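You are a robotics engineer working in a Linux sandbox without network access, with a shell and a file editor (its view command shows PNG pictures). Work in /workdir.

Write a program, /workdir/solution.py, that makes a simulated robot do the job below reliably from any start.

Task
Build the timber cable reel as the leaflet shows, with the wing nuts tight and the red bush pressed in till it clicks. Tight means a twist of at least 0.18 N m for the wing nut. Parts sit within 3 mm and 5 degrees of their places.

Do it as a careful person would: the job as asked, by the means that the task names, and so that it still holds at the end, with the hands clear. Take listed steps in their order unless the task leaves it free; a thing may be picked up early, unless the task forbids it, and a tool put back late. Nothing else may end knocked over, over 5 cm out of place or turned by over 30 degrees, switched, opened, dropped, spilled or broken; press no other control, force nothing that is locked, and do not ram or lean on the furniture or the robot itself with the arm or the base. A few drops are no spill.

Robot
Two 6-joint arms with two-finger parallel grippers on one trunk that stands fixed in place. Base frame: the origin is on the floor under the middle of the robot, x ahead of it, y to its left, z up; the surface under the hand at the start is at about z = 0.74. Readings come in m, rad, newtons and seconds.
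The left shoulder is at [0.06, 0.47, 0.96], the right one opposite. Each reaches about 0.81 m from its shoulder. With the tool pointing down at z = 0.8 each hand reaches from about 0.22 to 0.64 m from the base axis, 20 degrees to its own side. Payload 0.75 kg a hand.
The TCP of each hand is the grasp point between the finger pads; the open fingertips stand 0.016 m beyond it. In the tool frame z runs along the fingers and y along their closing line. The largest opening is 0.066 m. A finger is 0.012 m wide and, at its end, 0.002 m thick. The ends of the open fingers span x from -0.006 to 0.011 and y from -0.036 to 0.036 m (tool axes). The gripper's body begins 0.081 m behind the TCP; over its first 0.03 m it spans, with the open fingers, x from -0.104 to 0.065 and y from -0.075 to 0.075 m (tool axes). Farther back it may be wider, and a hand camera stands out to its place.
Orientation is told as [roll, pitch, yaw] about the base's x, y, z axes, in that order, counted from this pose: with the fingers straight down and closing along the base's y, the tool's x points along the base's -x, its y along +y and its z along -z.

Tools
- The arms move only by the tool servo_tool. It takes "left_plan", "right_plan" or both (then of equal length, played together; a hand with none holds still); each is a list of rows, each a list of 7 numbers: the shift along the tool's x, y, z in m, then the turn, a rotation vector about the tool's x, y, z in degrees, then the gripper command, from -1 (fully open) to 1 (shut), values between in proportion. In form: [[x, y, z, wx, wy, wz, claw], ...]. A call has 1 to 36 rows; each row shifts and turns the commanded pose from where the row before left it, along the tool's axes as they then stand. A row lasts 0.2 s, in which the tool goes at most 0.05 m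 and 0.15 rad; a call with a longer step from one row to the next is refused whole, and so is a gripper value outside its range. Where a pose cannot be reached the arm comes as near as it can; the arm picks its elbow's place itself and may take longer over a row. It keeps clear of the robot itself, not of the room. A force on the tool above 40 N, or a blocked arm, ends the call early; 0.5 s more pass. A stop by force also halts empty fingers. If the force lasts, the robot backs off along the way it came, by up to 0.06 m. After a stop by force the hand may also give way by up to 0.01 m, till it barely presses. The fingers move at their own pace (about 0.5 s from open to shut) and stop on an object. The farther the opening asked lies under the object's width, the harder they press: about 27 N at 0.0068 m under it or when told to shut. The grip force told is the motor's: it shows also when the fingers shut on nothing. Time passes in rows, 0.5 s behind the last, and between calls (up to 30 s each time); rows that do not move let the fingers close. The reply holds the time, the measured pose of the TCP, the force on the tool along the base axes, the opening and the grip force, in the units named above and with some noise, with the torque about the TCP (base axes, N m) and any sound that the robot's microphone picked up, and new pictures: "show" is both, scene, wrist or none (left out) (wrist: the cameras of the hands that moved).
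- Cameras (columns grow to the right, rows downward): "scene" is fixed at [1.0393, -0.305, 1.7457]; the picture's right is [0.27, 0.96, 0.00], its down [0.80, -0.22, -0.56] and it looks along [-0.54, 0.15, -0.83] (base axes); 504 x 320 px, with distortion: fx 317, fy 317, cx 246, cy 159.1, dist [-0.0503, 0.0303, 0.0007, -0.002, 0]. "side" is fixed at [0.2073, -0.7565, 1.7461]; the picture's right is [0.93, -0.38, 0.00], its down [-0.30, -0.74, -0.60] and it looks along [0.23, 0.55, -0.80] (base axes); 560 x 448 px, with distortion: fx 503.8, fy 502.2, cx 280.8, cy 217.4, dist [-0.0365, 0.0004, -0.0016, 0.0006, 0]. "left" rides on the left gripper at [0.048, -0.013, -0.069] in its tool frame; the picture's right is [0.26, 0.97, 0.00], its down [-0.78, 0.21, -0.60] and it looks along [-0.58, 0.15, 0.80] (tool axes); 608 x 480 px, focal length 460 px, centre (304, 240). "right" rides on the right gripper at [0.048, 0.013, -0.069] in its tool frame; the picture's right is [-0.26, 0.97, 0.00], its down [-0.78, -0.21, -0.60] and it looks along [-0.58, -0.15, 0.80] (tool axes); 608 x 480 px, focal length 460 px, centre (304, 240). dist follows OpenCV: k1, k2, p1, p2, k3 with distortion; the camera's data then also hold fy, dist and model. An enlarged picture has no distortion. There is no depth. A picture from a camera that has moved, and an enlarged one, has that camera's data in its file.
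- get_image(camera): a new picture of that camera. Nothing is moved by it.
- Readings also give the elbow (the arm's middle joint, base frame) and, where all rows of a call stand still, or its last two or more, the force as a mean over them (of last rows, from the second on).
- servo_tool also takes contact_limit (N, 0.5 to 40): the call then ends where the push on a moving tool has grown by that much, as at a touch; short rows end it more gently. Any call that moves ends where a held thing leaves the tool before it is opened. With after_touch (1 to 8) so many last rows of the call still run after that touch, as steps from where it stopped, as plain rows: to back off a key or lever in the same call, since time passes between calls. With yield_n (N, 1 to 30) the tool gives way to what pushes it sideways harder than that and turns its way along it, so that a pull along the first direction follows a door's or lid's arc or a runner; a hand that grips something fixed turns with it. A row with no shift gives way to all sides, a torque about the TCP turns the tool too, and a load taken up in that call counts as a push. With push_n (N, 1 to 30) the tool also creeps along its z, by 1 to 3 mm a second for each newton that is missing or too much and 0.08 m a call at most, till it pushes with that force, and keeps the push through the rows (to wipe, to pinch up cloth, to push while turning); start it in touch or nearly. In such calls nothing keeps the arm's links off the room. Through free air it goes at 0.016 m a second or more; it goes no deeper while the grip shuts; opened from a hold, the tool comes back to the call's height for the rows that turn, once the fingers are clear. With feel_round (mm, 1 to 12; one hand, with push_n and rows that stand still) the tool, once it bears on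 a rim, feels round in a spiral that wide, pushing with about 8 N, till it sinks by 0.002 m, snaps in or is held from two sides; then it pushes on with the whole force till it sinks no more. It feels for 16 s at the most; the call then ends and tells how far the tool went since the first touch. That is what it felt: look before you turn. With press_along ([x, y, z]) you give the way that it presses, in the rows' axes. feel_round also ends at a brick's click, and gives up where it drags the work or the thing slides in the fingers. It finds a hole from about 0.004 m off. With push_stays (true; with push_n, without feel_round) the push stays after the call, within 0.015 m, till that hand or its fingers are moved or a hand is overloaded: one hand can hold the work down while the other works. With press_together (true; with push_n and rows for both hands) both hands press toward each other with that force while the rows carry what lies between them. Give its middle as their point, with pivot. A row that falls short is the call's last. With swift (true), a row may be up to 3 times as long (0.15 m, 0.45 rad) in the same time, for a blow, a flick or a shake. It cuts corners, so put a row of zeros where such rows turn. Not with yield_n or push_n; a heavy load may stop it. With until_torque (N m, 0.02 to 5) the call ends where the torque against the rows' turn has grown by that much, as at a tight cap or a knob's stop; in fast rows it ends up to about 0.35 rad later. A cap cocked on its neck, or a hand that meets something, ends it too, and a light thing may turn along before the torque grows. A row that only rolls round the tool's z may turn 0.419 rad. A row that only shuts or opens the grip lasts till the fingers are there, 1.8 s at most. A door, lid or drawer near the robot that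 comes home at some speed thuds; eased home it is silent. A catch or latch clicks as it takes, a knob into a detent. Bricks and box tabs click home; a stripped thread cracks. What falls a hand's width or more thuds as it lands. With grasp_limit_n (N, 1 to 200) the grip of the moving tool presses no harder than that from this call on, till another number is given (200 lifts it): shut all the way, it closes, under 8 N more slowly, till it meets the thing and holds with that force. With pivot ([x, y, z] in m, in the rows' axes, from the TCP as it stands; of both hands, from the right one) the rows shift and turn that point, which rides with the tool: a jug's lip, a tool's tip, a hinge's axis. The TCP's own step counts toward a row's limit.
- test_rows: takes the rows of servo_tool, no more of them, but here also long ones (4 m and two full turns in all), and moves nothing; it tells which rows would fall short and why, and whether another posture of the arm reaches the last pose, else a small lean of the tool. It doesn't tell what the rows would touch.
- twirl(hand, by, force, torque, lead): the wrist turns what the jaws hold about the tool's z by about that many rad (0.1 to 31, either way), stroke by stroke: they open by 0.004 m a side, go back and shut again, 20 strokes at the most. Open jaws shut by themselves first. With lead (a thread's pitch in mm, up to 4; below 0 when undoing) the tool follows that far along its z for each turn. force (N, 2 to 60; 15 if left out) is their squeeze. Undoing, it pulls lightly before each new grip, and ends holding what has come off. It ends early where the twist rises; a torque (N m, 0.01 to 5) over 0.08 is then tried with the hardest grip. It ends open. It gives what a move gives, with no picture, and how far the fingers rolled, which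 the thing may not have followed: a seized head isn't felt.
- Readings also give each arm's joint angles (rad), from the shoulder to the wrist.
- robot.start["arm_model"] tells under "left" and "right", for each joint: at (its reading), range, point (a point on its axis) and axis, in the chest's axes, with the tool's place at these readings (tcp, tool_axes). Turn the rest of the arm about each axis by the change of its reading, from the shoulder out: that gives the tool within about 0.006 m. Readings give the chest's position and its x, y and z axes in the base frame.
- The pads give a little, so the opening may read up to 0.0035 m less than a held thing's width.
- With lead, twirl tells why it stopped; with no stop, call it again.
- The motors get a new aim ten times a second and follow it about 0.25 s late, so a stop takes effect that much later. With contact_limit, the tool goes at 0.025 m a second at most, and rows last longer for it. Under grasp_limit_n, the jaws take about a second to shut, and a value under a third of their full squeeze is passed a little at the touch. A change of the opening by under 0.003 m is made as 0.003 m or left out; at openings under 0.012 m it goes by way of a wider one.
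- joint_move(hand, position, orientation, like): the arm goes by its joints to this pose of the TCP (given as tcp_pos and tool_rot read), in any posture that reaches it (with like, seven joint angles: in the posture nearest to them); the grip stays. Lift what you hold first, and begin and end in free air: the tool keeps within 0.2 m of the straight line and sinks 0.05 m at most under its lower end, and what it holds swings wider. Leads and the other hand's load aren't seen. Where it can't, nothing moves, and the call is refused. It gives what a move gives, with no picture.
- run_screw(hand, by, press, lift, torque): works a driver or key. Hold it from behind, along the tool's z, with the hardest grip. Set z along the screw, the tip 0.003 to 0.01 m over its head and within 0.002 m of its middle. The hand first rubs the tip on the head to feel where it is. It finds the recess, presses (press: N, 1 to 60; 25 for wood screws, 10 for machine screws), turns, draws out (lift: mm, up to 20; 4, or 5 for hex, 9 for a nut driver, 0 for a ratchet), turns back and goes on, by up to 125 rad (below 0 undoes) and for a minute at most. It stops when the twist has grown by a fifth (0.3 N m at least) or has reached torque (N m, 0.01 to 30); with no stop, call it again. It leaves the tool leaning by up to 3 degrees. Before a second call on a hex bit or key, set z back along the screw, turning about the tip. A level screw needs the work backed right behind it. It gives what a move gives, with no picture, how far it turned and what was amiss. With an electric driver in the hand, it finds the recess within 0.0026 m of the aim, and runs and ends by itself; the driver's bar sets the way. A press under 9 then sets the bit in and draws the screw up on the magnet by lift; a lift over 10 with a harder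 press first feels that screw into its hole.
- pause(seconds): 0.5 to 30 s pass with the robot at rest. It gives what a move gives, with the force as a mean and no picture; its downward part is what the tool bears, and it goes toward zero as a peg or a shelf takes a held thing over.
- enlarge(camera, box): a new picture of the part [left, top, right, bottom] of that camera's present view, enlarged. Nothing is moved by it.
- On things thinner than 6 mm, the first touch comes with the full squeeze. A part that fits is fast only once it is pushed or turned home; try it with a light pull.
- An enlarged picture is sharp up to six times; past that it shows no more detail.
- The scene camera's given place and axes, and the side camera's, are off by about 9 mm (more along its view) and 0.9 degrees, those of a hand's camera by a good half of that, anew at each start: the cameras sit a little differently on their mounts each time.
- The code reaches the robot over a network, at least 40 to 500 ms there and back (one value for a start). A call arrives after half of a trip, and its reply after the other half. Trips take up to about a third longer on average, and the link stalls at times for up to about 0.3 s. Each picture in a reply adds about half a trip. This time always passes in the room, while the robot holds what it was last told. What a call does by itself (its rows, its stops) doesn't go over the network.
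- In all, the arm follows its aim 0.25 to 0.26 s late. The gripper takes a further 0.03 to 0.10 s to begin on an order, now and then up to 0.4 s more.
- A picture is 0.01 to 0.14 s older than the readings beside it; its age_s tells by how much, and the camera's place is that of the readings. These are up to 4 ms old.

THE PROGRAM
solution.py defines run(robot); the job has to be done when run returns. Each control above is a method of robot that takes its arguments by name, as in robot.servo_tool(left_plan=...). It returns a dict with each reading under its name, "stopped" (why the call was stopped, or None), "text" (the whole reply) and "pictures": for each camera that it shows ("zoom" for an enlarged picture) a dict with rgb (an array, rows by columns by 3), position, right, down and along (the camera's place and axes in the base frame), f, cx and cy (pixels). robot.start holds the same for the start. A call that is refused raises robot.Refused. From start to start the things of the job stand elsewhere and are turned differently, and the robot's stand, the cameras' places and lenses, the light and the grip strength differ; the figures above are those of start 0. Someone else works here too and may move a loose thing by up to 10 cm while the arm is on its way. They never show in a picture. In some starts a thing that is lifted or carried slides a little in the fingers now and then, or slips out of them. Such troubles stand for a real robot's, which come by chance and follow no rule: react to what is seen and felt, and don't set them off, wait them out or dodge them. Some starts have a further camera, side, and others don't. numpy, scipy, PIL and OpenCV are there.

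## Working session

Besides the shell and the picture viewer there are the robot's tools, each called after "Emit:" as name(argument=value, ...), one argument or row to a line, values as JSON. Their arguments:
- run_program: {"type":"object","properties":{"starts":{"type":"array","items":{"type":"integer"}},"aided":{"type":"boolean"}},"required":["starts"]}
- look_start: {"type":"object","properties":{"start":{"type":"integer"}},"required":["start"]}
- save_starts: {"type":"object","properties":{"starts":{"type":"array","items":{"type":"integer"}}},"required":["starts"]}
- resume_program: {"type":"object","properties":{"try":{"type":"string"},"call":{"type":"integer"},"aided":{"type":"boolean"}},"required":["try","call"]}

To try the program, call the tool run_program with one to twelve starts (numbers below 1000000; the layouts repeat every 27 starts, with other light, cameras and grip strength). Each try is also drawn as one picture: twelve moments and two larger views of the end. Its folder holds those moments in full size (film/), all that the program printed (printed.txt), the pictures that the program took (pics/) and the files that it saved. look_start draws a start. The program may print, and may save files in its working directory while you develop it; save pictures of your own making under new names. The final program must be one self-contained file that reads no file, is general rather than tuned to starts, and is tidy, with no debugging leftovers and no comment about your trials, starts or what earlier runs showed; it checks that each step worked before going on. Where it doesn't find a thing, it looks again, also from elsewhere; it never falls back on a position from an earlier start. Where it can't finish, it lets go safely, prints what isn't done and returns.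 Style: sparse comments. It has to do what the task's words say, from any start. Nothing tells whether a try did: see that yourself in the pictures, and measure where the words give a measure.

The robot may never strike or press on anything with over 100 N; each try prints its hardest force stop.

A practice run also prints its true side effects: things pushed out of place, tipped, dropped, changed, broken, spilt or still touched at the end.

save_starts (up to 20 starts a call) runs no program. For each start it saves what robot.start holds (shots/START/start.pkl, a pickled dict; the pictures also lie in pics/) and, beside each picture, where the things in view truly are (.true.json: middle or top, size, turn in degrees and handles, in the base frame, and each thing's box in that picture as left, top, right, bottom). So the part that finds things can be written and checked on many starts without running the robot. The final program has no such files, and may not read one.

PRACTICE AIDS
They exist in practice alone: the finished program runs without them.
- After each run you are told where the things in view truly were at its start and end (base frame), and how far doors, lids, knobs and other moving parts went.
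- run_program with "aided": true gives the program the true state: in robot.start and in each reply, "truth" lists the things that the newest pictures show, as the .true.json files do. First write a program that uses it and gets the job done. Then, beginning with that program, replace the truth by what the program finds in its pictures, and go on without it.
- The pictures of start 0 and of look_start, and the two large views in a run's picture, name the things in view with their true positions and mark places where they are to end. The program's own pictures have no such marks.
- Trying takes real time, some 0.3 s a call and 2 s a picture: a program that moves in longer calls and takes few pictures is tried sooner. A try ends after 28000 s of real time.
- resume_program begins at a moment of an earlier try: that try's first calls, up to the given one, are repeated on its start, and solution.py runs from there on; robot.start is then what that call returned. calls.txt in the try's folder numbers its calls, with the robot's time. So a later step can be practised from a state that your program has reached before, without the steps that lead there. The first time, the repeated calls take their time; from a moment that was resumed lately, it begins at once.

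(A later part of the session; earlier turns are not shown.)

```bash
cd /workdir; cat src/h_survey.py; cat src/x_dev.py
```

```text
# ---------------------------------------------------------------- getting ready

LOOKOUTS = [(0.52, 0.22), (0.44, 0.16), (0.24, 0.16), (0.2, 0.34), (0.28, 0.4), (0.44, 0.4), (0.48, 0.58), (0.36, 0.58)]
AS_LAID_OUT = {TUBE: (0, 0), STAVE: (0, 6), UPPER: (0, 0), WASHER: (0, 16), NUT: (1, 3), BUSH: (0, 0)}
WITHIN_REACH = 0.478


class Site(Workplace):
    """Finds the parts and brings the lower flange within the right arm's reach."""

    def lookouts(self, arm):
        return [np.array([x, -y * arm.mirror, BENCH]) for x, y in LOOKOUTS]

    def reel_guesses(self):
        for arm in self.arms:
            self.park(arm)
        cameras = [name for name in ('scene', 'side') if name in self.robot.start['pictures']]
        views = [View(self.robot.get_image(camera=name)['pictures'][name]) for name in cameras]
        yield from sorted((disc for view in views for disc in wooden_discs(view)), key=lambda disc: -disc[0])
        for arm in self.arms:
            for target in self.lookouts(arm):
                view = self.view_of(arm, target, 0.45)
                yield from wooden_discs(view) if view else []

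    def first_sight(self):
        for _, guess in self.reel_guesses():
            view = self.view_of(self.right, at(guess), 0.38)
            fit = view and rough_lower(view, guess, 0.08)
            log('first sight', at(guess), fit and fit.share)
            if fit and fit.share > 0.62 and fit.seen > 150:
                return view, fit.T
        raise Trouble('the lower flange was not found')

    def calibrate(self, attempt):
        calibration = Calibration(self.arms, None)
        calibration.add(*self.first_sight())
        for arm in self.arms:
            views = [view for view in calibration.sightings if view.arm is arm]
            for seed, count in enumerate((8, 4, 0)):
                if not count:
                    raise Trouble('the sightings of the lower flange do not agree')
                for q in calibration.stations(arm, Room(self.ground), count, seed + 3 * attempt):
                    self.go(arm, arm.true(q), rest=1, show='wrist')
                    views.append(arm.look())
                    fit = rough_lower(views[-1], calibration.flange, 0.06)
                    log('  station', round(fit.share, 2), fit.seen, gap(fit.T, calibration.flange) * 1e3)
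                    views[-1].shed()
                    if fit.share > 0.65 and fit.seen > 150:
                        calibration.add(views[-1], fit.T)
                        calibration.solve()
                calibration.add_fingers(views)
                calibration.solve()
                arm.doubt = 13
                calibration.revise(views)
                calibration.solve()
                misses = calibration.misses([arm])
                log('calibrated', arm.side, len(misses), np.linalg.norm(misses, axis=-1), arm.error * 1e3, at(calibration.flange) * 1e3)
                if sum(norm(miss) < 6 for miss in misses) >= max(7, 0.75 * len(misses)):
                    break
            self.views += views + self.overview(arm)
        self.reel = calibration.flange

    def overview(self, arm, turn=0.0, distance=0.42):
        views = [view for view in (self.view_of(arm, target, distance, turn) for target in self.lookouts(arm)) if view]
        for view in views:
            view.wide = True
        return views

    def placed(self, kind):
        return [part for part in self.loose if part.kind is kind]

    def missing(self, kind):
        return kind.count - len(self.placed(kind)) - sum(other is kind for other, _ in self.built)

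    def is_new(self, part):
        known = [other.middle for other in self.placed(part.kind)]
        known += [put(self.reel @ seat, kind.middle) for kind, seat in self.built if kind is part.kind]
        return all(norm((part.middle - middle)[:2]) > min(part.kind.radius, 0.02) for middle in known)

    def enter(self, parts):
        """Takes up those of the found parts that are not yet known."""
        for part in parts:
            log('  found', part.kind.name, round(part.score, 2), part.middle * 1e3, part.kind.rests.index(part.rest), self.is_new(part))
            if self.is_new(part) and part.score > 0.36 and self.missing(part.kind) > 0:
                self.loose.append(part)

    def survey(self):
        for attempt in range(3):
            try:
                self.views = []
                self.calibrate(attempt)
                break
            except Trouble:
                if attempt == 2:
                    raise
        for view in self.views:
            view.refresh()
        for arm in self.arms:
            self.bench.learn_tint([view for view in self.views if view.arm is arm and not view.wide], self.reel)
        views = [view for view in self.views if view.wide]
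        for attempt in range(3):
            for kind, (rest, support) in AS_LAID_OUT.items():
                if self.missing(kind):
                    self.enter(find_parts(views, kind, [kind.rests[rest]], [BENCH + support * MM]))
            if attempt == 2 or not any(self.missing(kind) for kind in KINDS):
                break
            views = [view for view in self.views if not view.wide]
            if attempt:
                views = self.overview(self.left, 0.9, 0.36) + self.overview(self.right, -0.9, 0.36)
                self.views += views
        while self.views:
            self.bench.add(self.views.pop())
        self.map_ground()

    def map_ground(self):
        """Places the stave rack and the washer board by what stands on them, and the leaflet."""
        staves, washers = (np.array([part.middle for part in self.placed(kind)]) for kind in (STAVE, WASHER))
        if len(staves) < 5 or len(washers) < 2:
            raise Trouble('the staves and washers were not found')
        yaw = np.angle(np.sum([np.exp(2j * yaw_of(part.T)) for part in self.placed(STAVE)]) * -1) / 2
        spread = staves @ rot(Z * yaw)
        rack = flat(*(rot(Z * yaw) @ (spread.min(0) + spread.max(0)) / 2)[:2], BENCH, yaw)
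        offset = np.median(put(inv(rack), washers)[:, 0])
        holders = paint([(RACK, rack), (BOARD, rack @ flat(offset, 0, 0, np.pi * (offset > 0)))])
        self.top = self.bench.top(np.maximum(holders, paint([(LOWER, self.reel)] + self.things())) > 0)
        self.ground = np.maximum(holders, self.bench.leaflet(self.top))
        for part in self.placed(NUT):
            under = np.median(holders[cell_of(put(part.T, NUT.skin))])
            part.T = part.seated(part.T, BENCH + min(under, 8 * MM))
        log('rack', at(rack) * 1e3, yaw / DEG, offset)

    def sweep(self, target):
        """The cells that the lower flange passes on its way to the target."""
        start, way = at(self.reel)[:2], (target - at(self.reel))[:2]
        share = np.clip((CELLS - start) @ way / (way @ way + 1e-9), 0, 1)
        return np.linalg.norm(CELLS - start - share[..., None] * way, axis=2) < RIM_RADIUS + 0.02

    def building_site(self):
        """The best place for the lower flange: near the right arm, with room left to hand parts over."""
        here, small = at(self.reel), [part for part in self.loose if part.kind is not UPPER]
        fixed = np.maximum(self.ground, paint([(UPPER.shape, part.T) for part in self.placed(UPPER)])) > 0
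        clear, inside = depth_in(~fixed), depth_in(self.top)
        free = depth_in(self.top & ~fixed & (paint(self.things()) == 0))
        handover = (12 * np.maximum(distance_to(self.right.base) - 0.5, 0) + 25 * np.maximum(0.06 - free, 0)
                    + 5 * np.maximum(distance_to(self.left.base) - 0.5, 0) + 9 * (free < 0.04))
        places, handover = CELLS[::3, ::3][handover[::3, ::3] < 4], handover[::3, ::3][handover[::3, ::3] < 4]
        choices = []
        for span, turn in itertools.product(np.arange(0.42, 0.475, 0.01), np.arange(-0.5, 0.5, 0.015)):
            target = self.right.base * (1, 1, 0) + span * heading(bearing(here - self.right.base) + turn) + Z * BENCH
            path = here + np.linspace(0, 1, 30)[:, None] * (target - here)
            room = clear[cell_of(path)]
            if inside[cell_of(target)] > 0.1 and room.min() > min(room[0] - 3 * MM, 0.128):
                blockers = sum(np.linalg.norm(path - part.middle, axis=1).min() < 0.165 for part in small if part.kind is not STAVE)
                passing = np.min(handover[np.linalg.norm(places - target[:2], axis=1) > 0.175], initial=4)
                cost = (3 * norm(target - here) + 0.3 * blockers + passing + 15 * max(span - 0.455, 0)
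                        + 30 * max(0.145 - room[-1], 0) + 30 * max(0.125 - inside[cell_of(target)], 0))
                choices.append((cost, target))
        if not choices:
            raise Trouble('there is no room for the reel within reach')
        log('site', *min(choices, key=first))
        return min(choices, key=first)[1]

    def bring_near(self):
        """One step toward the building site: a part out of the way, or a pull on the flange."""
        target = self.building_site()
        swept = self.sweep(target)
        for part in self.loose:
            if part.kind not in (UPPER, STAVE) and swept[cell_of(put(part.T, part.kind.skin))].any():
                if self.ground[cell_of(part.middle)] == 0 and self.shift(part, taken=grown(swept.astype(np.uint8), 0.02) > 0):
                    return
        self.drag(target)

    def drag(self, target):
        arm, room, way = self.right, Room(self.heights()), target - at(self.reel)
        choices = []
        for rod, turn, pitch in itertools.product(RODS, (0, 0.8, -0.8), (0, 0.25, 0.5, 0.75)):
            R = downward(bearing(at(self.reel) - arm.base) + turn, pitch)
            T = pose(put(self.reel, rod + Z * (ROD_TOP - 0.022)) - R @ (PAD, 0, TIP - 6 * MM), R)
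            cost = self.access(arm, room, T, 0.034) + self.access(arm, Room(self.ground), moved(T, way), 0.034)
            choices.append((cost - 2 * unit(self.reel[:3, :3] @ rod) @ unit(way), inv(self.reel) @ T))
        cost, hold = min(choices, key=first)
        if cost == np.inf:
            raise Trouble('no rod of the lower flange is within reach')
        arm.opening = 0.034
        self.go(arm, self.reel @ hold @ BACK, rest=1, show='wrist')
        goal = self.sight_reel(arm.look()) @ hold
        if norm(target - at(self.reel) - way) < 0.01:
            arm.glide(goal, 0.015)
            arm.settle(goal, within=1.5 * MM, upright=4 * MM, tries=3)
            arm.opening = 0
            arm.send([np.zeros(6)] * 2)
            log('drag', way * 1e3, arm.width)
            if 3 * MM < arm.width < 11 * MM:
                start = arm.tool
                arm.glide(moved(start, way), 0.008)
                self.reel = moved(self.reel, (at(arm.tool) - at(start)) * (1, 1, 0))
            arm.grip(0.034)
            arm.glide(arm.raised(arm.tool @ BACK, 0), 0.015)
            self.find_reel()

    def find_reel(self):
        """Looks for the reel near its last place, and takes it to have turned by the least that fits."""
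        shape, seat = (DECK_SHAPE, UPPER_SEAT) if self.decked else (LOWER, np.eye(4))
        for arm, turn in itertools.product([arm for arm in self.arms if arm.part is None], (0, 0.9, -0.9)):
            view = self.view_of(arm, at(self.reel @ seat), 0.36, turn)
            if view:
                T = best_pose([in_wood(view)], OUTLINE, [self.reel @ seat], square(0.13, 5 * MM), 5)[1]
                T = Fit([view], RIM, T, [0.02, 0.02, 2 * MM, 0.01, 0.01, 0.001], (14, 8, 4, 2)).T
                turns = [flat(T[0, 3], T[1, 3], BENCH, yaw_of(self.reel) + a) for a in np.arange(-44, 45, 2) * DEG]
                scores = [best_pose([view], shape, [U @ seat], square(2 * MM, 2 * MM), 2.5, self.on_reel(U))[0] for U in turns]
                last, self.reel = self.reel, turns[int(np.argmax(scores))]
                try:
                    return self.sight_reel(view)
                except Moved:
                    self.reel = last
        raise Moved()

    def on_reel(self, reel):
        return [(kind.shape, reel @ seat) for kind, seat in self.built if kind is not UPPER]

    def sight_reel(self, view, held=(), reach=6 * MM):
        """The reel's pose as this picture has it; it is also kept for later."""
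        seen = self.see_reel(view, held, reach)
        if seen is None:
            raise Moved()
        self.reel = flat(seen[0, 3], seen[1, 3], BENCH, yaw_of(seen))
        return seen

import sys, os, pickle, gzip, time, traceback
sys.path.insert(0, '/workdir/dev')
from hook import Logged
DEV = {}
def log(*a):
    r = DEV['robot']
    print('%d %.0f' % (r.n, r.clock), *a, file=DEV['f'], flush=True)
def snap(tag, view, items, others=(), arm=None):
    if arm is not None:
        pickle.dump(dict(n=DEV['robot'].n, jpg=cv2.imencode('.jpg', view.rgb, [1, 97])[1], f=view.f, side=arm.side, q=view.q, error=arm.error, load=view.load, width=view.width, lens=arm.lens,
            kind=KINDS.index(arm.part.kind), grasp=arm.part.kind.grasps.index(arm.grasp), held=arm.held, truth=arm.reply.get('truth')), DEV['hf']); DEV['hf'].flush()
    img = np.ascontiguousarray(view.rgb[..., ::-1]).copy()
    img = cv2.resize(img, None, fx=1.5, fy=1.5, interpolation=cv2.INTER_CUBIC)
    for k, (s, T) in enumerate(items):
        for u in view.project(put(T, view.edges(s, T, others if k == 0 else ())[0])):
            cv2.circle(img, tuple(int(x) for x in np.round(((u + .5) * 1.5 - .5) * 16)), 16, [(0, 0, 255), (0, 255, 0)][k % 2], -1, cv2.LINE_AA, 4)
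    cv2.putText(img, '%d %s' % (DEV['robot'].n, tag), (5, 22), 0, .8, (0, 255, 255), 2)
    os.makedirs('snaps', exist_ok=True)
    cv2.imwrite('snaps/%04d_%s.jpg' % (DEV['robot'].n, tag), img, [1, 85])
    DEV.setdefault('views', {})[DEV['robot'].n] = 1
    pickle.dump((DEV['robot'].n, tag, view.arm and (view.arm.side, view.arm.error, view.load), [T for _, T in items]), DEV['sf']); DEV['sf'].flush()
def rep(tag, arm):
    if tag in ('shut',): return
    r = arm.reply
    log('   ', tag, 'p', at(arm.tool) * 1e3, 'q6 %.3f' % r['right_joint angles'][6], 'w %.1f' % (r['right_width'] * 1e3), 'F', r['right_contact_force'], 'Tz', r['right_wrist_torque'][2], r['stopped'], r.get('sound', ''), 'sl', arm.slack * 1e3,
          [(t['centre'], t['tilt'], t['yaw']) for t in r.get('truth', []) if ('nut' in t['name'] or 'bush' in t['name']) and t['centre'][2] > .85] if r['pictures'] else '')
def _ids():
    d = {}
    for i, k in enumerate(KINDS):
        d['k%d' % i] = k; d['s%d' % i] = k.shape
        for j, r in enumerate(k.rests): d['r%d_%d' % (i, j)] = r
        for j, g in enumerate(k.grasps): d['g%d_%d' % (i, j)] = g
    for c in (Job, Arm, Part, Bench, View): d['c' + c.__name__] = c
    return d
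def save(job, name):
    ids = {id(v): k for k, v in _ids().items()}; ids[id(job.robot)] = 'robot'
    class P(pickle.Pickler):
        def persistent_id(s, o): return ids.get(id(o))
    keep = [(a, a.reply, a.looked) for a in job.arms]
    for a in job.arms: a.reply = {k: ({} if k == 'pictures' else v) for k, v in a.reply.items()}; a.looked = None
    b = job.bench; job.bench = copy.copy(b)
    job.bench.plain = b.plain.astype(np.float16)
    os.makedirs('ck', exist_ok=True)
    with gzip.open(name, 'wb', 1) as f: P(f, 2).dump(job)
    job.bench = b
    for a, r, l in keep: a.reply, a.looked = r, l
def restore(name, robot):
    ids = _ids(); ids['robot'] = robot
    class U(pickle.Unpickler):
        def persistent_load(s, k): return ids[k]
    job = U(gzip.open(name)).load()
    b = job.bench; b.plain = b.plain.astype(float)
    return job
class Fake:
    def __init__(s, robot):
        s.start = pickle.load(open('/workdir/shots/0/start.pkl', 'rb'))
def run(robot):
    np.set_printoptions(precision=1, suppress=True, linewidth=190)
    resumed = robot.start['clock'] > 0
    n0 = 0
    if resumed:
        import glob
        key = np.array([robot.start['right_tcp_pos'][i] + robot.start['left_tcp_pos'][i] for i in (0, 1)])
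        print('key', key * 1e3, robot.start['clock'])
        want = open('/workdir/dev/resume.txt').read().split()
        name = glob.glob('/workdir/runs/%s/ck/%04d_*.pkl' % (want[0], int(want[1])))[0]
        print(name)
        n0 = int(os.path.basename(name).split('_')[0])
    robot = Logged(robot, n0)
    DEV.update(robot=robot, f=open('dbg.txt', 'w'), sf=open('snaps.pkl', 'wb'), hf=open('held.pkl', 'wb'))
    if resumed:
        job = restore(name, robot); log('resumed', name)
        for a in job.arms: a.read(robot.start)
        for p in job.loose:
            for k, v in Part(p.kind, p.T, p.rest).__dict__.items(): p.__dict__.setdefault(k, v)
        for k, v in Job(Fake(robot)).__dict__.items(): job.__dict__.setdefault(k, v)
    else:
        job = Job(robot)
    step = job.step
    def stepped():
        r = robot.last
        if job.top is not None and 'right_tcp_pos' in r and 'left_tcp_pos' in r:
            del job.step
            save(job, 'ck/%04d_%.4f_%.4f.pkl' % (robot.n, r['right_tcp_pos'][0] + r['left_tcp_pos'][0], r['right_tcp_pos'][1] + r['left_tcp_pos'][1]))
            job.step = stepped
        log('=== step', len(job.built), 'cpu', round(time.process_time()), 'pics', robot.npic)
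        return step()
    job.step = stepped
    try:
        if 'experiment' in globals(): experiment(job)
        else:
            trouble = job.work()
            job.finish()
            print('Not done: %s (%s).' % (job.undone(), trouble) if trouble else 'The reel is built.')
    except BaseException:
        log(traceback.format_exc()); print(traceback.format_exc()[-300:])
    print('built', len(job.built), 'calls', robot.n, 'pics', robot.npic, 'cpu', round(time.process_time()), 'clock', robot.clock)
```

```bash
cd /workdir; cat src/i_job.py
```

```text
# ---------------------------------------------------------------- building

SEATS = {TUBE: [flat(0, 0, FLOOR)],
         STAVE: [flat(0, 0, FLOOR, a) @ pose(X * 72.5 * MM) for a in np.arange(22.5, 360, 45) * DEG],
         UPPER: [UPPER_SEAT],
         WASHER: [pose(rod + Z * DECK) for rod in RODS],
         NUT: [pose(rod + Z * (DECK + 4 * MM)) for rod in RODS],
         BUSH: [flat(0, 0, DECK + 8.5 * MM)]}

PATIENCE = 24
# How far off the aim, in mm, a part is tried after each miss.
ASIDE = np.array([(0, 0), (0, 0), (2, 0), (-1.5, 0), (0, 1), (-2.5, 0), (1.5, 0), (0, -1), (0, 0)]) * MM
FIRST_TURN, WRIST_END, LEAD = 5.0, 2.7, PITCH / (2 * np.pi)


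class Job(Site):
    def empty_seats(self, kind):
        return [seat for seat in SEATS[kind]
                if not any(other is kind and norm(at(taken) - at(seat)) < 0.01 for other, taken in self.built)]

    def next_seat(self, kind):
        """The far seats first, so that the last and tightest one is nearest to the arm."""
        def way_round(seat):
            return (bearing(at(self.reel @ seat) - at(self.reel)) - bearing(self.right.base - at(self.reel)) - 0.4) % (2 * np.pi)
        return min(self.empty_seats(kind), key=way_round)

    def fetch(self, kind, seat, turns, leaning, opening=None, grasps=None):
        """Takes such a part in the right hand, for the seat under one of those turns; None if it is only brought nearer."""
        parts = sorted(self.placed(kind), key=lambda part: norm(part.middle - self.right.base) + 0.1 * len(part.failed))
        if not parts:
            return self.search(kind)
        goals = [(0, self.reel @ seat @ flat(0, 0, 0, turn)) for turn in turns]
        grasps = [grasp for grasp in grasps or kind.grasps if grasp.tilt < leaning]
        use = functools.partial(self.best_move, self.right, grasps=grasps, goals=goals, leaning=leaning, opening=opening)
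        for part in parts:
            cost, grasp, goal = use(Room(self.heights(part)), part)
            log('fetch', kind.name, round(cost, 2))
            if cost > 3 + 1.5 * part.hops and self.shift(part, use):
                return None
            if cost < np.inf:
                seat = inv(self.reel) @ goal
                self.pick(self.right, part, grasp)
                return seat
        raise Trouble('no hand can move the %s' % kind.name)

    def aim(self, seat):
        """The tool's pose that seats the held part, by a look at both the part and the reel."""
        arm = self.right
        view = arm.look()
        held = self.see_held(arm, view)
        return self.sight_reel(view, [held]) @ seat @ inv(arm.held)

    def insert(self, goal, depth, beyond=5 * MM, least=None):
        """Lines the part up over an opening that deep and lowers it in. True if it went home."""
        arm, foot = self.right, at(self.right.held)
        entry = moved(goal, Z * (depth - 1 * MM))
        arm.line_up(entry, foot)
        level = put(entry, foot)[2]
        entered = arm.dip(foot, level - 5 * MM, 8 * MM) < level - 2.5 * MM
        left = arm.press(goal, beyond, 0.005) if entered else depth
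        log('  insert', entered, gap(arm.tool @ arm.held, goal @ arm.held) * 1e3)
        self.check_hold(arm)
        if left > (least or 3.5 * MM):
            arm.glide(moved(arm.tool, Z * (depth + 6 * MM - arm.tool[2, 3] + goal[2, 3])), 0.01)
        return left <= (least or 3.5 * MM)

    def approach(self, seat, offset, aim=None):
        """Takes the held part near its seat and aims from there."""
        arm = self.right
        for last in (False, True):
            self.go(arm, moved(self.reel @ seat @ inv(arm.held), offset), rest=1, show='wrist')
            try:
                return (aim or self.aim)(seat)
            except Moved:
                if last:
                    raise
                self.find_reel()

    def lower_in(self, seat, offset, depth, aim=None, **options):
        arm = self.right
        goal = self.approach(seat, offset, aim)
        for attempt in range(3):
            if attempt:
                arm.glide(moved(goal, offset), 0.015, rest=1, show='wrist')
                goal = (aim or self.aim)(seat)
            aside = goal[:3, :2] @ ASIDE[self.misses % len(ASIDE)] * (1, 1, 0)
            self.misses += 1
            if self.insert(moved(goal, aside), depth, **options):
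                self.misses = 0
                return
        raise Trouble('the %s does not go in' % arm.part.kind.name)

    def leave(self, seat, room=6 * MM):
        arm, part = self.right, self.right.part
        self.check_hold(arm)
        self.let_go(arm, room)
        self.record(part, seat)

    def record(self, part, seat):
        """Counts the part as built, and checks that it sits in its seat."""
        arm = self.right
        self.loose.remove(part)
        self.built.append((part.kind, seat))
        arm.opening = OPENING
        arm.follow([arm.q], rest=2, show='wrist')
        self.confirm(self.built[-1], arm.look())

    def sits(self, view, entry):
        """Whether this picture shows the built part in its seat."""
        kind, seat = entry
        try:
            reel = self.sight_reel(view)
        except Moved:
            return False
        if kind is UPPER:
            return lean_of(reel) < 0.03 and abs(reel[2, 3] - BENCH) < 3.5 * MM
        built, self.built = self.built, [other for other in self.built if other is not entry]
        seen = self.see(view, Part(kind, reel @ seat, kind.rests[0]), 2 * MM)
        self.built = built
        if seen is None:
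            return False
        miss = gap(seen @ pose(kind.middle), reel @ seat @ pose(kind.middle))
        log('  sits', kind.name, miss * 1e3)
        return norm(miss[:2]) < 3 * MM and abs(miss[2]) < 3.5 * MM

    def confirm(self, entry, view):
        """Checks a built part in that picture, and if need be from other sides."""
        kind, seat = entry
        if self.sits(view, entry):
            return
        self.find_reel()
        for turn in (0, 1.2, -1.2):
            view = self.view_of(self.right, put(self.reel @ seat, kind.middle), 0.22, turn)
            if view and self.sits(view, entry):
                return
        self.built = [other for other in self.built if other is not entry]
        raise Lost(Part(kind, self.reel @ seat, kind.rests[0]), at(self.reel @ seat))

    def inspect(self, kinds):
        """Checks that the built parts of those kinds are all still in their seats."""
        self.find_reel()
        view = self.view_of(self.right, at(self.reel) + Z * DECK, 0.26) or self.right.look()
        for entry in list(self.built):
            if entry[0] in kinds:
                self.confirm(entry, view)

    def fit_tube(self, seat):
        seat = self.fetch(TUBE, seat, TURNS, 0.6)
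        if seat is not None:
            self.lower_in(seat, Z * 0.03, PLY - FLOOR)
            self.leave(seat)

    def fit_stave(self, seat):
        seat = self.fetch(STAVE, seat, [0], 0.55, 0.025)
        if seat is not None:
            self.lower_in(seat, Z * 0.022 + (self.reel @ seat)[:3, 0] * 0.014, PLY - FLOOR)
            self.leave(seat, 4 * MM)

    def aim_from_aside(self, seat):
        """Like aim, but the flange hides the reel from its own hand's camera, so the left one looks."""
        arm = self.right
        self.see_held(arm, arm.look())
        view = self.view_of(self.left, at(self.reel) + Z * 0.07, 0.36, lean=0.6, beside=True)
        if view is None:
            return self.reel @ seat @ inv(arm.held)
        held = arm.tool @ arm.held
        fit = Fit([view], UPPER.shape, held, [4 * MM, 4 * MM, 3 * MM, 0.02, 0.02, 0.02], (10, 6, 3, 2))
        reel = self.see_reel(view, [(UPPER.shape, fit.T)])
        log('  aside', round(fit.share, 2), fit.seen, gap(fit.T, held) * 1e3)
        snap('aside', view, [(UPPER.shape, fit.T)])
        if reel is None:
            raise Moved()
        if fit.share > 0.6:
            self.reel = moved(self.reel, (at(reel @ seat) - at(fit.T) - at(self.reel) + at(held)) * (1, 1, 0))
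        return self.reel @ seat @ inv(arm.held)

    def fit_upper(self, seat):
        if all(part.support < BENCH + 0.05 for part in self.placed(UPPER)):
            self.inspect([TUBE, STAVE])
        seat = self.fetch(UPPER, seat, np.arange(4) * np.pi / 2, 0.6)
        if seat is not None:
            depth = ROD_TOP - seat[2, 3]
            self.lower_in(seat, Z * (depth + 0.014), depth, self.aim_from_aside, beyond=10 * MM)
            self.leave(seat)

    def fit_washer(self, seat):
        seat = self.fetch(WASHER, seat, TURNS, 0.2)
        if seat is not None:
            self.lower_in(seat, Z * 0.04, ROD_TOP - DECK, beyond=3 * MM)
            self.leave(seat)

    def start_nut(self, seat):
        """Sets the held nut on its rod and turns it till a light pull no longer lifts it."""
        arm = self.right
        seats = [moved(seat, Z * THREAD) @ flat(0, 0, 0, turn) for turn in TURNS]
        seat = min(seats, key=lambda seat: abs(arm.unchain(self.reel @ seat @ inv(arm.held))[5] + FIRST_TURN / 2))
        for _ in range(4):
            goal, foot = self.approach(seat, Z * 0.025), at(arm.held)
            arm.line_up(goal, foot)
            height = arm.dip(foot, put(goal, foot)[2] - 2.5 * MM, 0)
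            log('  on rod', (height - put(goal, foot)[2]) * 1e3, foot * 1e3)
            arm.roll(FIRST_TURN, 0.3, until_torque=0.2)
            rep('started', arm)
            self.check_hold(arm)
            start, height = arm.q, put(arm.tool, foot)[2]
            arm.follow([arm.dipped(foot, height + 8 * MM)], bearing_on=True)
            rep('pulled', arm)
            if put(arm.tool, foot)[2] < height + 3 * MM:
                arm.follow([start], lead=0)
                return flat(*at(seat)[:2], seat[2, 3] - FIRST_TURN * LEAD, yaw_of(inv(self.reel) @ arm.tool @ arm.held))
            arm.glide(moved(arm.tool, Z * 0.015), 0.01)
        raise Trouble('the wing nut does not take the thread')

    def fit_nut(self, seat):
        if self.fetch(NUT, seat, TURNS, 0.1, grasps=BY_BARREL) is not None:
            nut = self.right.part
            nut.begun, nut.failed = self.start_nut(seat), []
            nut.T = self.let_go(self.right)

    def by_wings(self, nut):
        """The tool's pose on the nut's wing tips that leaves the wrist the longest stroke."""
        poses = [nut.T @ flat(0, 0, 0, turn) @ BY_WINGS.T for turn in (0, np.pi)]
        return min(poses, key=lambda T: (self.right.unchain(T)[5] + WRIST_END) % (2 * np.pi))

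    def wind(self, nut):
        """Runs a started nut down by its wing tips, stroke by stroke, till it is tight."""
        arm, drags = self.right, [0.06]
        seat = min(SEATS[NUT], key=lambda seat: norm(at(seat) - at(nut.begun)))
        nut.T, arm.opening = self.reel @ nut.begun, BY_WINGS.opening
        self.go(arm, self.by_wings(nut) @ BACK, rest=1, show='wrist')
        view = arm.look()
        nut.T = self.sight_reel(view) @ nut.begun
        for stroke in range(24):
            seen = self.see(view, nut, 4 * MM)
            if seen is None:
                self.doubt(nut, 'the wing nut is not seen on its rod')
            nut.T = nut.seated(seen, BENCH + max(nut.begun[2, 3], seat[2, 3]))
            goal = min((nut.T @ flat(0, 0, 0, turn) @ BY_WINGS.T for turn in (0, np.pi)), key=lambda T: norm(gap(T, arm.tool)))
            if not stroke:
                arm.glide(goal, 0.015)
            arm.settle(goal, within=1.3 * MM, upright=1.8 * MM, tries=4)
            arm.grip(0)
            rep('shut', arm)
            start, tight = arm.q[5], False
            if abs(arm.width - BY_WINGS.width + 1.5 * MM) < 2 * MM:
                if arm.roll(WRIST_END - start, 0.2, until_torque=0.15):
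                    drags.append(arm.twist)
                else:
                    tight = self.tighten(np.median(drags)) > 0.21
                rep('turned %.1f' % ((nut.begun[2, 3] - seat[2, 3]) * 1e3), arm)
            nut.T = nut.T @ flat(0, 0, (start - arm.q[5]) * LEAD, start - arm.q[5])
            nut.begun = flat(*at(seat)[:2], nut.T[2, 3] - BENCH, yaw_of(inv(self.reel) @ nut.T))
            arm.grip(BY_WINGS.opening)
            if tight:
                arm.glide(arm.raised(arm.tool @ BACK, 0), 0.015)
                return self.record(nut, flat(*at(seat), yaw_of(nut.begun)))
            arm.roll(arm.unchain(self.by_wings(nut))[5] - arm.bend(arm.q)[5] - arm.q[5], show='wrist')
            view = arm.look()
        raise Trouble('the wing nut does not come tight')

    def tighten(self, drag):
        """Turns on in small steps, till finger-tight or the fingers slip; gives the twist reached beyond the drag."""
        arm, twists = self.right, [0.0] * 3
        width, best = arm.width, 0.0
        while len(twists) < 15 and arm.q[5] < WRIST_END + 0.1 and arm.width > width - 0.5 * MM and best < 0.275:
            arm.roll(0.04)
            twists.append(arm.twist - drag)
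            best = max(best, np.mean(twists[-3:]))
        log('  tighten', drag, np.array(twists[3:]) * 100, best)
        return best

    def fit_bush(self, seat):
        seat = self.fetch(BUSH, seat, TURNS, 0.3)
        if seat is not None:
            bush, self.right.clicked = self.right.part, False
            self.lower_in(seat, Z * 0.035, SPIGOT, beyond=2 * MM, least=4.5 * MM)
            self.check_hold(self.right)
            bush.begun, bush.failed = seat, []
            bush.T = self.let_go(self.right)

    def press_home(self, bush):
        """Presses on the bush's collar with the fingertips, harder and harder till it clicks."""
        arm, room = self.right, Room(self.heights(bush))
        if not arm.clicked:
            bush.T, arm.opening = self.reel @ bush.begun, ON_COLLAR[0].opening
            grasp = min(ON_COLLAR, key=lambda grasp: self.access(arm, room, bush.T @ grasp.T, grasp.opening))
            self.go(arm, bush.T @ grasp.T @ BACK, rest=1, show='wrist')
            view = arm.look()
            bush.T = self.sight_reel(view) @ bush.begun
            seen = self.see(view, bush, 4 * MM)
            if seen is None or norm((at(seen) - at(bush.T))[:2]) > 4 * MM:
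                self.doubt(bush, 'the bush is not seen in the hub')
            goal = bush.T @ grasp.T
            arm.line_up(moved(goal, Z * 4 * MM), np.array([PAD, 0, TIP]))
            q = arm.solve(goal, -0.06)
            for beyond in np.arange(0, 39, 6) * MM:
                going = arm.follow([arm.borne_down(q, beyond)], rest=2, bearing_on=True)
                rep('press %d' % (beyond * 1e3), arm)
                if arm.clicked or not going or arm.tool[2, 3] < goal[2, 3] - 5 * MM:
                    break
            arm.follow([arm.q], lead=0)
            arm.glide(goal @ BACK, 0.015)
            if not arm.clicked:
                raise Trouble('the bush does not click')
        self.record(bush, bush.begun)

    def doubt(self, part, why):
        """Gives a half-fitted part up for lost once it has been missed a few times."""
        part.failed.append(why)
        raise Lost(part, part.middle) if len(part.failed) > 2 else Trouble(why)

    def search(self, kind, place=None):
        """Looks for missing parts of that kind, lying in any way: first near that place, then all over."""
        levels = BENCH + np.array([0, FLOOR, PLY] + [DECK] * self.decked + [SEATS[kind][0][2, 3]] * (kind is UPPER))
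        rounds = [(arm, target, turn) for turn in (0, 0.9, -0.9) for arm in self.arms for target in self.lookouts(arm)]
        if place is not None:
            arm = min(self.arms, key=lambda arm: norm(place - arm.base))
            rounds = [(arm, np.r_[place[:2], BENCH + self.heights()[cell_of(place)] / 2], turn) for turn in (0, 0.9)] + sorted(
                rounds, key=lambda look: norm(look[1] - place) + abs(look[2]))
        tried = []
        for arm, target, turn in rounds:
            view = self.view_of(arm, target, 0.38, turn)
            for part in find_parts([view], kind, kind.rests, levels, None, self.things()) if view else []:
                if self.is_new(part) and sum(norm(part.middle - middle) < 0.012 for middle in tried) < 2:
                    tried.append(part.middle)
                    self.enter(self.look_closer(part, 0.6 * (-1) ** len(tried)))
                    if not self.missing(kind):
                        return
        if not self.placed(kind):
            raise Trouble('a %s cannot be found' % kind.name)

    def supports(self, part):
        """The levels on which the part may lie, where it is."""
        discs = [(self.reel, DECK if self.decked else PLY)] + [(other.T, PLY) for other in self.placed(UPPER)]
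        heights = np.maximum(self.ground, paint([(Shape(1).bulk(cylinder(RIM_RADIUS, 0, top)), T) for T, top in discs]))
        levels = set(np.round(heights[self.top & (distance_to(part.middle) < 0.012)] / (2 * MM)) * 2)
        levels |= {RACK_FLOOR / MM} if RACK_TOP / MM in levels else set()
        levels |= {seat[2, 3] / MM for seat in self.seats_near(part, 0.025)}
        return BENCH + np.array(sorted(levels)) * MM

    def seats_near(self, part, reach):
        return [seat for seat in self.empty_seats(part.kind) if norm((at(self.reel @ seat) - part.middle)[:2]) < reach]

    def look_closer(self, rough, turn):
        """What a picture from close by shows of a part that was seen from afar."""
        kind, reach = rough.kind, rough.kind.radius + 0.03
        arms = sorted(self.arms, key=lambda arm: norm(rough.middle - arm.base))
        view = next(filter(None, (self.view_of(arm, rough.middle, 0.17 + kind.radius, turn) for arm in arms)), None)
        window = rough.middle[:2] - reach, rough.middle[:2] + reach
        found = find_parts([view], kind, kind.rests, self.supports(rough), window, self.things()) if view else []
        log('  closer', kind.name, round(rough.score, 2), rough.middle * 1e3, self.supports(rough) * 1e3, [(round(p.score, 2), p.middle * 1e3) for p in found])
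        if view: snap('closer', view, [(kind.shape, p.T) for p in found[:2]])
        found = [part for part in found if norm((part.middle - rough.middle)[:2]) < 0.02
                 and (np.abs(self.supports(part) - part.support) < 3 * MM).any()]
        for part in found:
            # What stands on a rod or has clicked home is not to be pulled at.
            if part.rest is kind.rests[0] and (kind is NUT or kind is BUSH and self.right.clicked):
                for seat in self.seats_near(part, 0.012):
                    part.begun = flat(*at(seat), yaw_of(inv(self.reel) @ part.T))
        return found[:1]

    def step(self):
        """Does the next piece of the job. False once nothing is left."""
        if self.top is None:
            self.survey()
            return True
        if not self.built and norm((at(self.reel) - self.right.base)[:2]) > WITHIN_REACH:
            self.bring_near()
            return True
        for part in self.loose:
            if part.begun is not None:
                (self.wind if part.kind is NUT else self.press_home)(part)
                return True
        steps = self.fit_tube, self.fit_stave, self.fit_upper, self.fit_washer, self.fit_nut, self.fit_bush
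        for kind, fit in zip(KINDS, steps):
            if self.empty_seats(kind):
                if kind not in (TUBE, UPPER) or not self.free_hemmed_in():
                    fit(self.next_seat(kind))
                return True
        self.inspect([UPPER, NUT, BUSH])
        return False

    def put_away(self, arm):
        """Sets down what the hand holds, at a free place."""
        part, room = arm.part, Room(self.heights(arm.part))
        goals = [(cost + (rest is not part.kind.rests[0]), flat(*spot, yaw) @ rest.T, rest)
                 for cost, spot in self.spots(part, {arm}) for yaw in TURNS for rest in {part.kind.rests[0], part.rest}]
        goals = [(cost + self.access(arm, room, self.resting(arm, room, goal), arm.grasp.opening), goal, rest)
                 for cost, goal, rest in goals]
        cost, goal, rest = min(goals, key=first, default=[np.inf] * 3)
        if cost == np.inf:
            raise Trouble('there is no room to set the %s down' % part.kind.name)
        self.set_down(arm, goal, rest)

    def withdraw(self, arm):
        """Opens an empty hand and draws it back, if it is among things."""
        if arm.part is None and Room(self.heights()).over(np.vstack(hand_at(arm.tool, arm.width)), 10) < 0.02:
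            arm.grip(min(max(arm.width + 0.012, arm.opening), OPENING))
            with contextlib.suppress(Trouble):
                arm.glide(arm.raised(arm.tool @ BACK, 0), 0.015)

    def recover(self, trouble):
        """Gets the hands clear and finds out how things stand."""
        for arm in self.arms:
            self.withdraw(arm)
        if isinstance(trouble, Lost) and trouble.part in self.loose:
            self.loose.remove(trouble.part)
        if isinstance(trouble, Moved):
            self.find_reel()
        for arm in self.arms:
            if arm.part is not None:
                self.put_away(arm)
        if isinstance(trouble, Lost):
            self.search(trouble.part.kind, trouble.place)

    def work(self):
        """Goes on till the reel is built, or till many steps in a row have brought it no further."""
        trouble, most, idle = None, 0, 0
        while idle < PATIENCE:
            try:
                if trouble:
                    self.recover(trouble)
                    trouble = None
                if not self.step():
                    return None
            except (Trouble, self.robot.Refused) as error:
                log('TROUBLE', repr(error))
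                trouble = error
            most, idle = max(most, len(self.built)), (idle + 1) * (len(self.built) <= most)
        return trouble or Trouble('no step brings the job any further')

    def finish(self):
        """Lets go of anything held and takes the hands clear."""
        for action in (self.lay_down, self.withdraw, self.park):
            for arm in self.arms:
                with contextlib.suppress(Trouble, self.robot.Refused):
                    action(arm)

    def lay_down(self, arm):
        if arm.part is not None:
            try:
                self.put_away(arm)
            finally:
                if arm.part is not None:
                    cargo = put(arm.tool @ arm.held, arm.part.kind.skin)
                    arm.touch_down(moved(arm.tool, -Z * Room(self.heights(arm.part)).over(cargo, 2)))
                    self.let_go(arm)

    def undone(self):
        left = [(len(self.empty_seats(kind)), kind.name) for kind in KINDS]
        return ', '.join('%d x %s' % pair for pair in left if pair[0]) or 'the last check'
```

```bash
cd /workdir; cat dev/cmdev.py; cat dev/cmdset2.py; cat dev/ctrack.py; cat dev/hook.py; ls /tmp/*.pkl; ls keep; df -h /workdir /tmp | tail -2
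```

```text
from ctrack import *
DATA=pickle.load(open('/tmp/cmdset2.pkl','rb'))
def mk(start,pics,side):
    r=R(); r.start=dict(start,pictures=pics); return Arm(r,side)
def old(a,q,load):
    t=a.torques(q,load); return 0*t, STICTION+SHOULDER*.0017*abs(t[1])
def model(P):
    def f(a,q,load):
        t=a.torques(q,0); l=a.torques(q,1)-t
        return -(P['sag']*t+P['soft']*l*load)*1e-3,(P['band']+P['slope']*abs(t+l*load))*1e-3
    return f
P0=dict(sag=np.array([0,2.6,2.2,10,4,0]),soft=np.array([0,6,8,30,30,0]),band=np.array([2.,4.2,5,2.3,3.4,3]),slope=np.array([0,1.4,.8,0,0,0]))
def evaluate(f,mode,sets,gain=1.0,thr=2e-3,detail=None):
    errs=[]
    for name,side,start,pics,calls in sets:
        a=mk(start,pics,side); slack=f(a,a.q,0)[0]
        for c in calls:
            q=c['q0'].copy(); C=a.chain(q+slack)[0]; ok=True; sg=np.zeros(6); N=len(c['rows'])
            for i,row in enumerate(c['rows']):
                C=C@pose(row[:3],rot(row[3:6]*DEG))
                if i<N-7: continue
                qc=a.unchain(C)
                if qc is None: ok=False; break
                qc=c['q']+wrap(qc-c['q'])
                sag,band=f(a,qc,c['load'])
                new=np.clip(q,qc-sag-band,qc-sag+band); sg=np.where(abs(new-q)>3e-4,np.sign(new-q),sg); q=new
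            sag,band=f(a,c['q'],c['load'])
            if c['stop'] or not ok: slack=sag*(mode!='old'); continue
            if not c['touch'] and np.abs(c['rows'][:,:6]).sum()>0 and c['q'][4]>.3:
                d=gap(a.chain(c['q'])[0],a.chain(q)[0]); dist=norm(at(a.chain(c['q'])[0])-at(a.chain(c['q0'])[0]))
                errs.append(np.r_[dist,d*1e3,c['load'],c['q'][2]])
                if detail is not None: detail.append((name,side,c['n'],errs[-1],(c['q']-q)*1e3,sg))
            slack=qc-c['q']
            if not c['touch']:
                slack=np.clip(slack,sag-band,sag+band)
                if mode=='dir':
                    dq=c['q']-c['q0']; s=np.where((N>3)&(sg!=0),sg,np.sign(dq)*(abs(dq)>thr))
                    slack=np.where(s!=0,slack+gain*(sag+s*band-slack),slack)
    return np.array(errs)
def report(tag,E):
    s=tag
    for lo,hi in((0,.012),(.012,.08),(.08,.3),(.3,2)):
        e=E[(E[:,0]>=lo)&(E[:,0]<hi)]; h=np.hypot(e[:,1],e[:,2]); z=abs(e[:,3])
        s+=' | n%d xy %.1f %.1f z %.1f %.1f (%.1f)'%(len(e),*np.percentile(h,(68,95)),*np.percentile(z,(68,95)),e[:,3].mean())
    print(s,flush=True)
if __name__=='__main__':
    sets=DATA[::3]
    report('old     ',evaluate(old,'old',sets))
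    report('old+dir ',evaluate(old,'dir',sets))
    report('sag     ',evaluate(model(P0),'clip',sets))
    report('sag+dir ',evaluate(model(P0),'dir',sets))
    report('sag+dir.5',evaluate(model(P0),'dir',sets,.5))
from ctrack import *
import glob,re
# per call: start q, end q, rows; plus load and contact flags from the debug log
out=[]
W={'tube':1.0,'stave':.4,'upper':3.5,'washer':.1,'wing':.1,'bush':.1}
for d in sorted(glob.glob('/workdir/keep/02[789]_start*')):
    lines=[l.split() for l in open(d+'/dbg.txt') if l[:1].isdigit()]
    touch=set(); picks=[]
    last=0
    for l in lines:
        n=int(l[0]); tag=l[2]
        if tag in('dip','touch','insert','press','pulled','started','turned','tighten','TROUBLE','drag','on'): touch|=set(range(last+1,n+1))
        if tag=='drag': touch|={n+1,n+2}
        if tag=='pick': picks.append((n,l[3],l[4]))
        last=n
    L=loadlog(d)
    for side in('right','left'):
        r=R(); r.start=L[0][3]; a=Arm(r,side); calls=[]; load=0
        for n,name,k,rep in L[1:1100]:
            if side+'_plan' not in k: continue
            q0=a.q; a.read(rep)
            held=rep[side+'_grasp_force']>10 and rep[side+'_width']>.003
            kind=[p[2] for p in picks if p[0]<n and p[1]==side]
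            rows=np.array(k[side+'_plan'])
            load=W[kind[-1]] if held and kind and (load or np.abs(rows[:,:3]).sum()>.01) else 0
            calls.append(dict(n=n,q0=q0,q=a.q,rows=rows,load=load,touch=n in touch,stop=bool(rep['stopped']) or 'out of reach' in rep['text']))
        out.append((d[-11:],side,{k:v for k,v in L[0][3].items() if k!='pictures'},L[0][3]['pictures'],calls))
pickle.dump(out,open('/tmp/cmdset2.pkl','wb'))
import sys,pickle,numpy as np
sys.path.insert(0,'/workdir')
import solution as S
from solution import *
np.set_printoptions(precision=1,suppress=True,linewidth=200)
def loadlog(d):
    L=[]
    with open(d+'/log.pkl','rb') as f:
        while True:
            try: L.append(pickle.load(f))
            except EOFError: break
    return L
class R: pass
def track(d,side):
    L=loadlog(d); r=R(); r.start=L[0][3]; a=Arm(r,side)
    C=a.chain(a.q)[0]; out=[]
    for n,name,k,rep in L[1:]:
        if side+'_plan' not in k: continue
        q0=a.q; path=[]
        for row in k[side+'_plan']:
            C=C@pose(row[:3],rot(np.array(row[3:6])*DEG)); path.append(C)
        a.read(rep)
        out.append((n,C,a.q,q0,len(path),bool(rep['stopped']) or 'out of reach' in rep['text'],rep,path))
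        if out[-1][5]: C=a.chain(a.q)[0]
    return a,out
if __name__=='__main__':
    a,out=track('/workdir/keep/'+sys.argv[1],sys.argv[2])
    for n,C,q,q0,m,st,rep,_ in out:
        if int(sys.argv[3])<=n<=int(sys.argv[4]):
            qc=a.unchain(C); _,ax,pt=a.chain(q); T=a.chain(q)[0]
            J=np.vstack([np.cross(ax,at(T)-pt).T,ax.T]); tau=J.T@np.r_[rep[a.side+'_contact_force'],rep[a.side+'_wrist_torque']]
            print(n,m,'*' if st else ' ','cmd-q',None if qc is None else wrap(qc-q)*1e3,'pos',gap(C,T)[:3]*1e3,'dq',(q-q0)*1e3,'tau',tau.round(2))
import pickle, time
class Logged:
    """Wraps the robot and logs every call."""
    def __init__(s, robot, n0=0):
        s._r=robot; s.start=robot.start; s.Refused=robot.Refused; s.n=n0; s._f=open('log.pkl','wb'); s.t0=time.time(); s.npic=0
        s._dump('start',{},robot.start)
    def _dump(s,name,k,r):
        s.last=r; s.clock=r.get('clock',getattr(s,'clock',0))
        q={a:b for a,b in r.items() if a!='pictures'}
        q['pictures']={c:{a:b for a,b in p.items() if a!='rgb'} for c,p in r.get('pictures',{}).items()}
        for c in q['pictures']: q['pictures'][c]['sum']=int(r['pictures'][c]['rgb'][::7,::7].sum()); s.npic+=1
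        pickle.dump((s.n,name,k,q),s._f); s._f.flush()
    def __getattr__(s,name):
        f=getattr(s._r,name)
        def g(**k):
            r=f(**k); s.n+=1; s._dump(name,k,r); return r
        return g
def load(run, pics=True):
    import glob, cv2, os, json, numpy as np
    d=run if '/' in run else '/workdir/runs/'+run
    L=[]
    with open(d+'/log.pkl','rb') as f:
        while True:
            try: L.append(pickle.load(f))
            except EOFError: break
    files={}
    for j in sorted(glob.glob(d+'/pics/*.json'),key=lambda x:int(os.path.basename(x).split('_')[0])):
        if j.endswith('true.json'): continue
        files.setdefault(os.path.basename(j).split('_')[1][:-5],[]).append((j[:-5]+'.png',json.load(open(j))))
    for n,name,k,r in L:
        for c,p in r['pictures'].items():
            fl=files.get(c,[])
            for i,(fn,js) in enumerate(fl):
                if np.allclose(js['position'],p['position'],atol=1e-6) and abs(js['cx']-p['cx'])<.06 and abs(js.get('age_s',0)-p.get('age_s',0))<1e-6:
                    p['file']=fn; del fl[:i+1]; break
    return L
def pic(p):
    import cv2
    q=dict(p); q['rgb']=cv2.imread(p['file'])[...,::-1].copy(); return q
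/tmp/cmdset.pkl
/tmp/cmdset2.pkl
/tmp/dry_0_0.pkl
/tmp/dry_10_0.pkl
/tmp/dry_13_0.pkl
/tmp/dry_16_2.pkl
/tmp/dry_17_0.pkl
/tmp/dry_18_0.pkl
/tmp/dry_18_1.pkl
/tmp/dry_1_0.pkl
/tmp/dry_1_1.pkl
/tmp/dry_20_0.pkl
/tmp/dry_21_0.pkl
/tmp/dry_21_1.pkl
/tmp/dry_23_0.pkl
/tmp/dry_2_0.pkl
/tmp/dry_7_0.pkl
027_start57
027_start58
027_start60
027_start61
027_start65
027_start67
027_start69
027_start70
027_start72
027_start74
028_start81
028_start82
028_start83
028_start86
028_start89
028_start90
028_start91
028_start93
028_start95
028_start98
hev.pkl
hset_027.pkl
src_027
src_028
/dev/vda        252G   14G   68G  17% /
/dev/vda        252G   14G   68G  17% /
```

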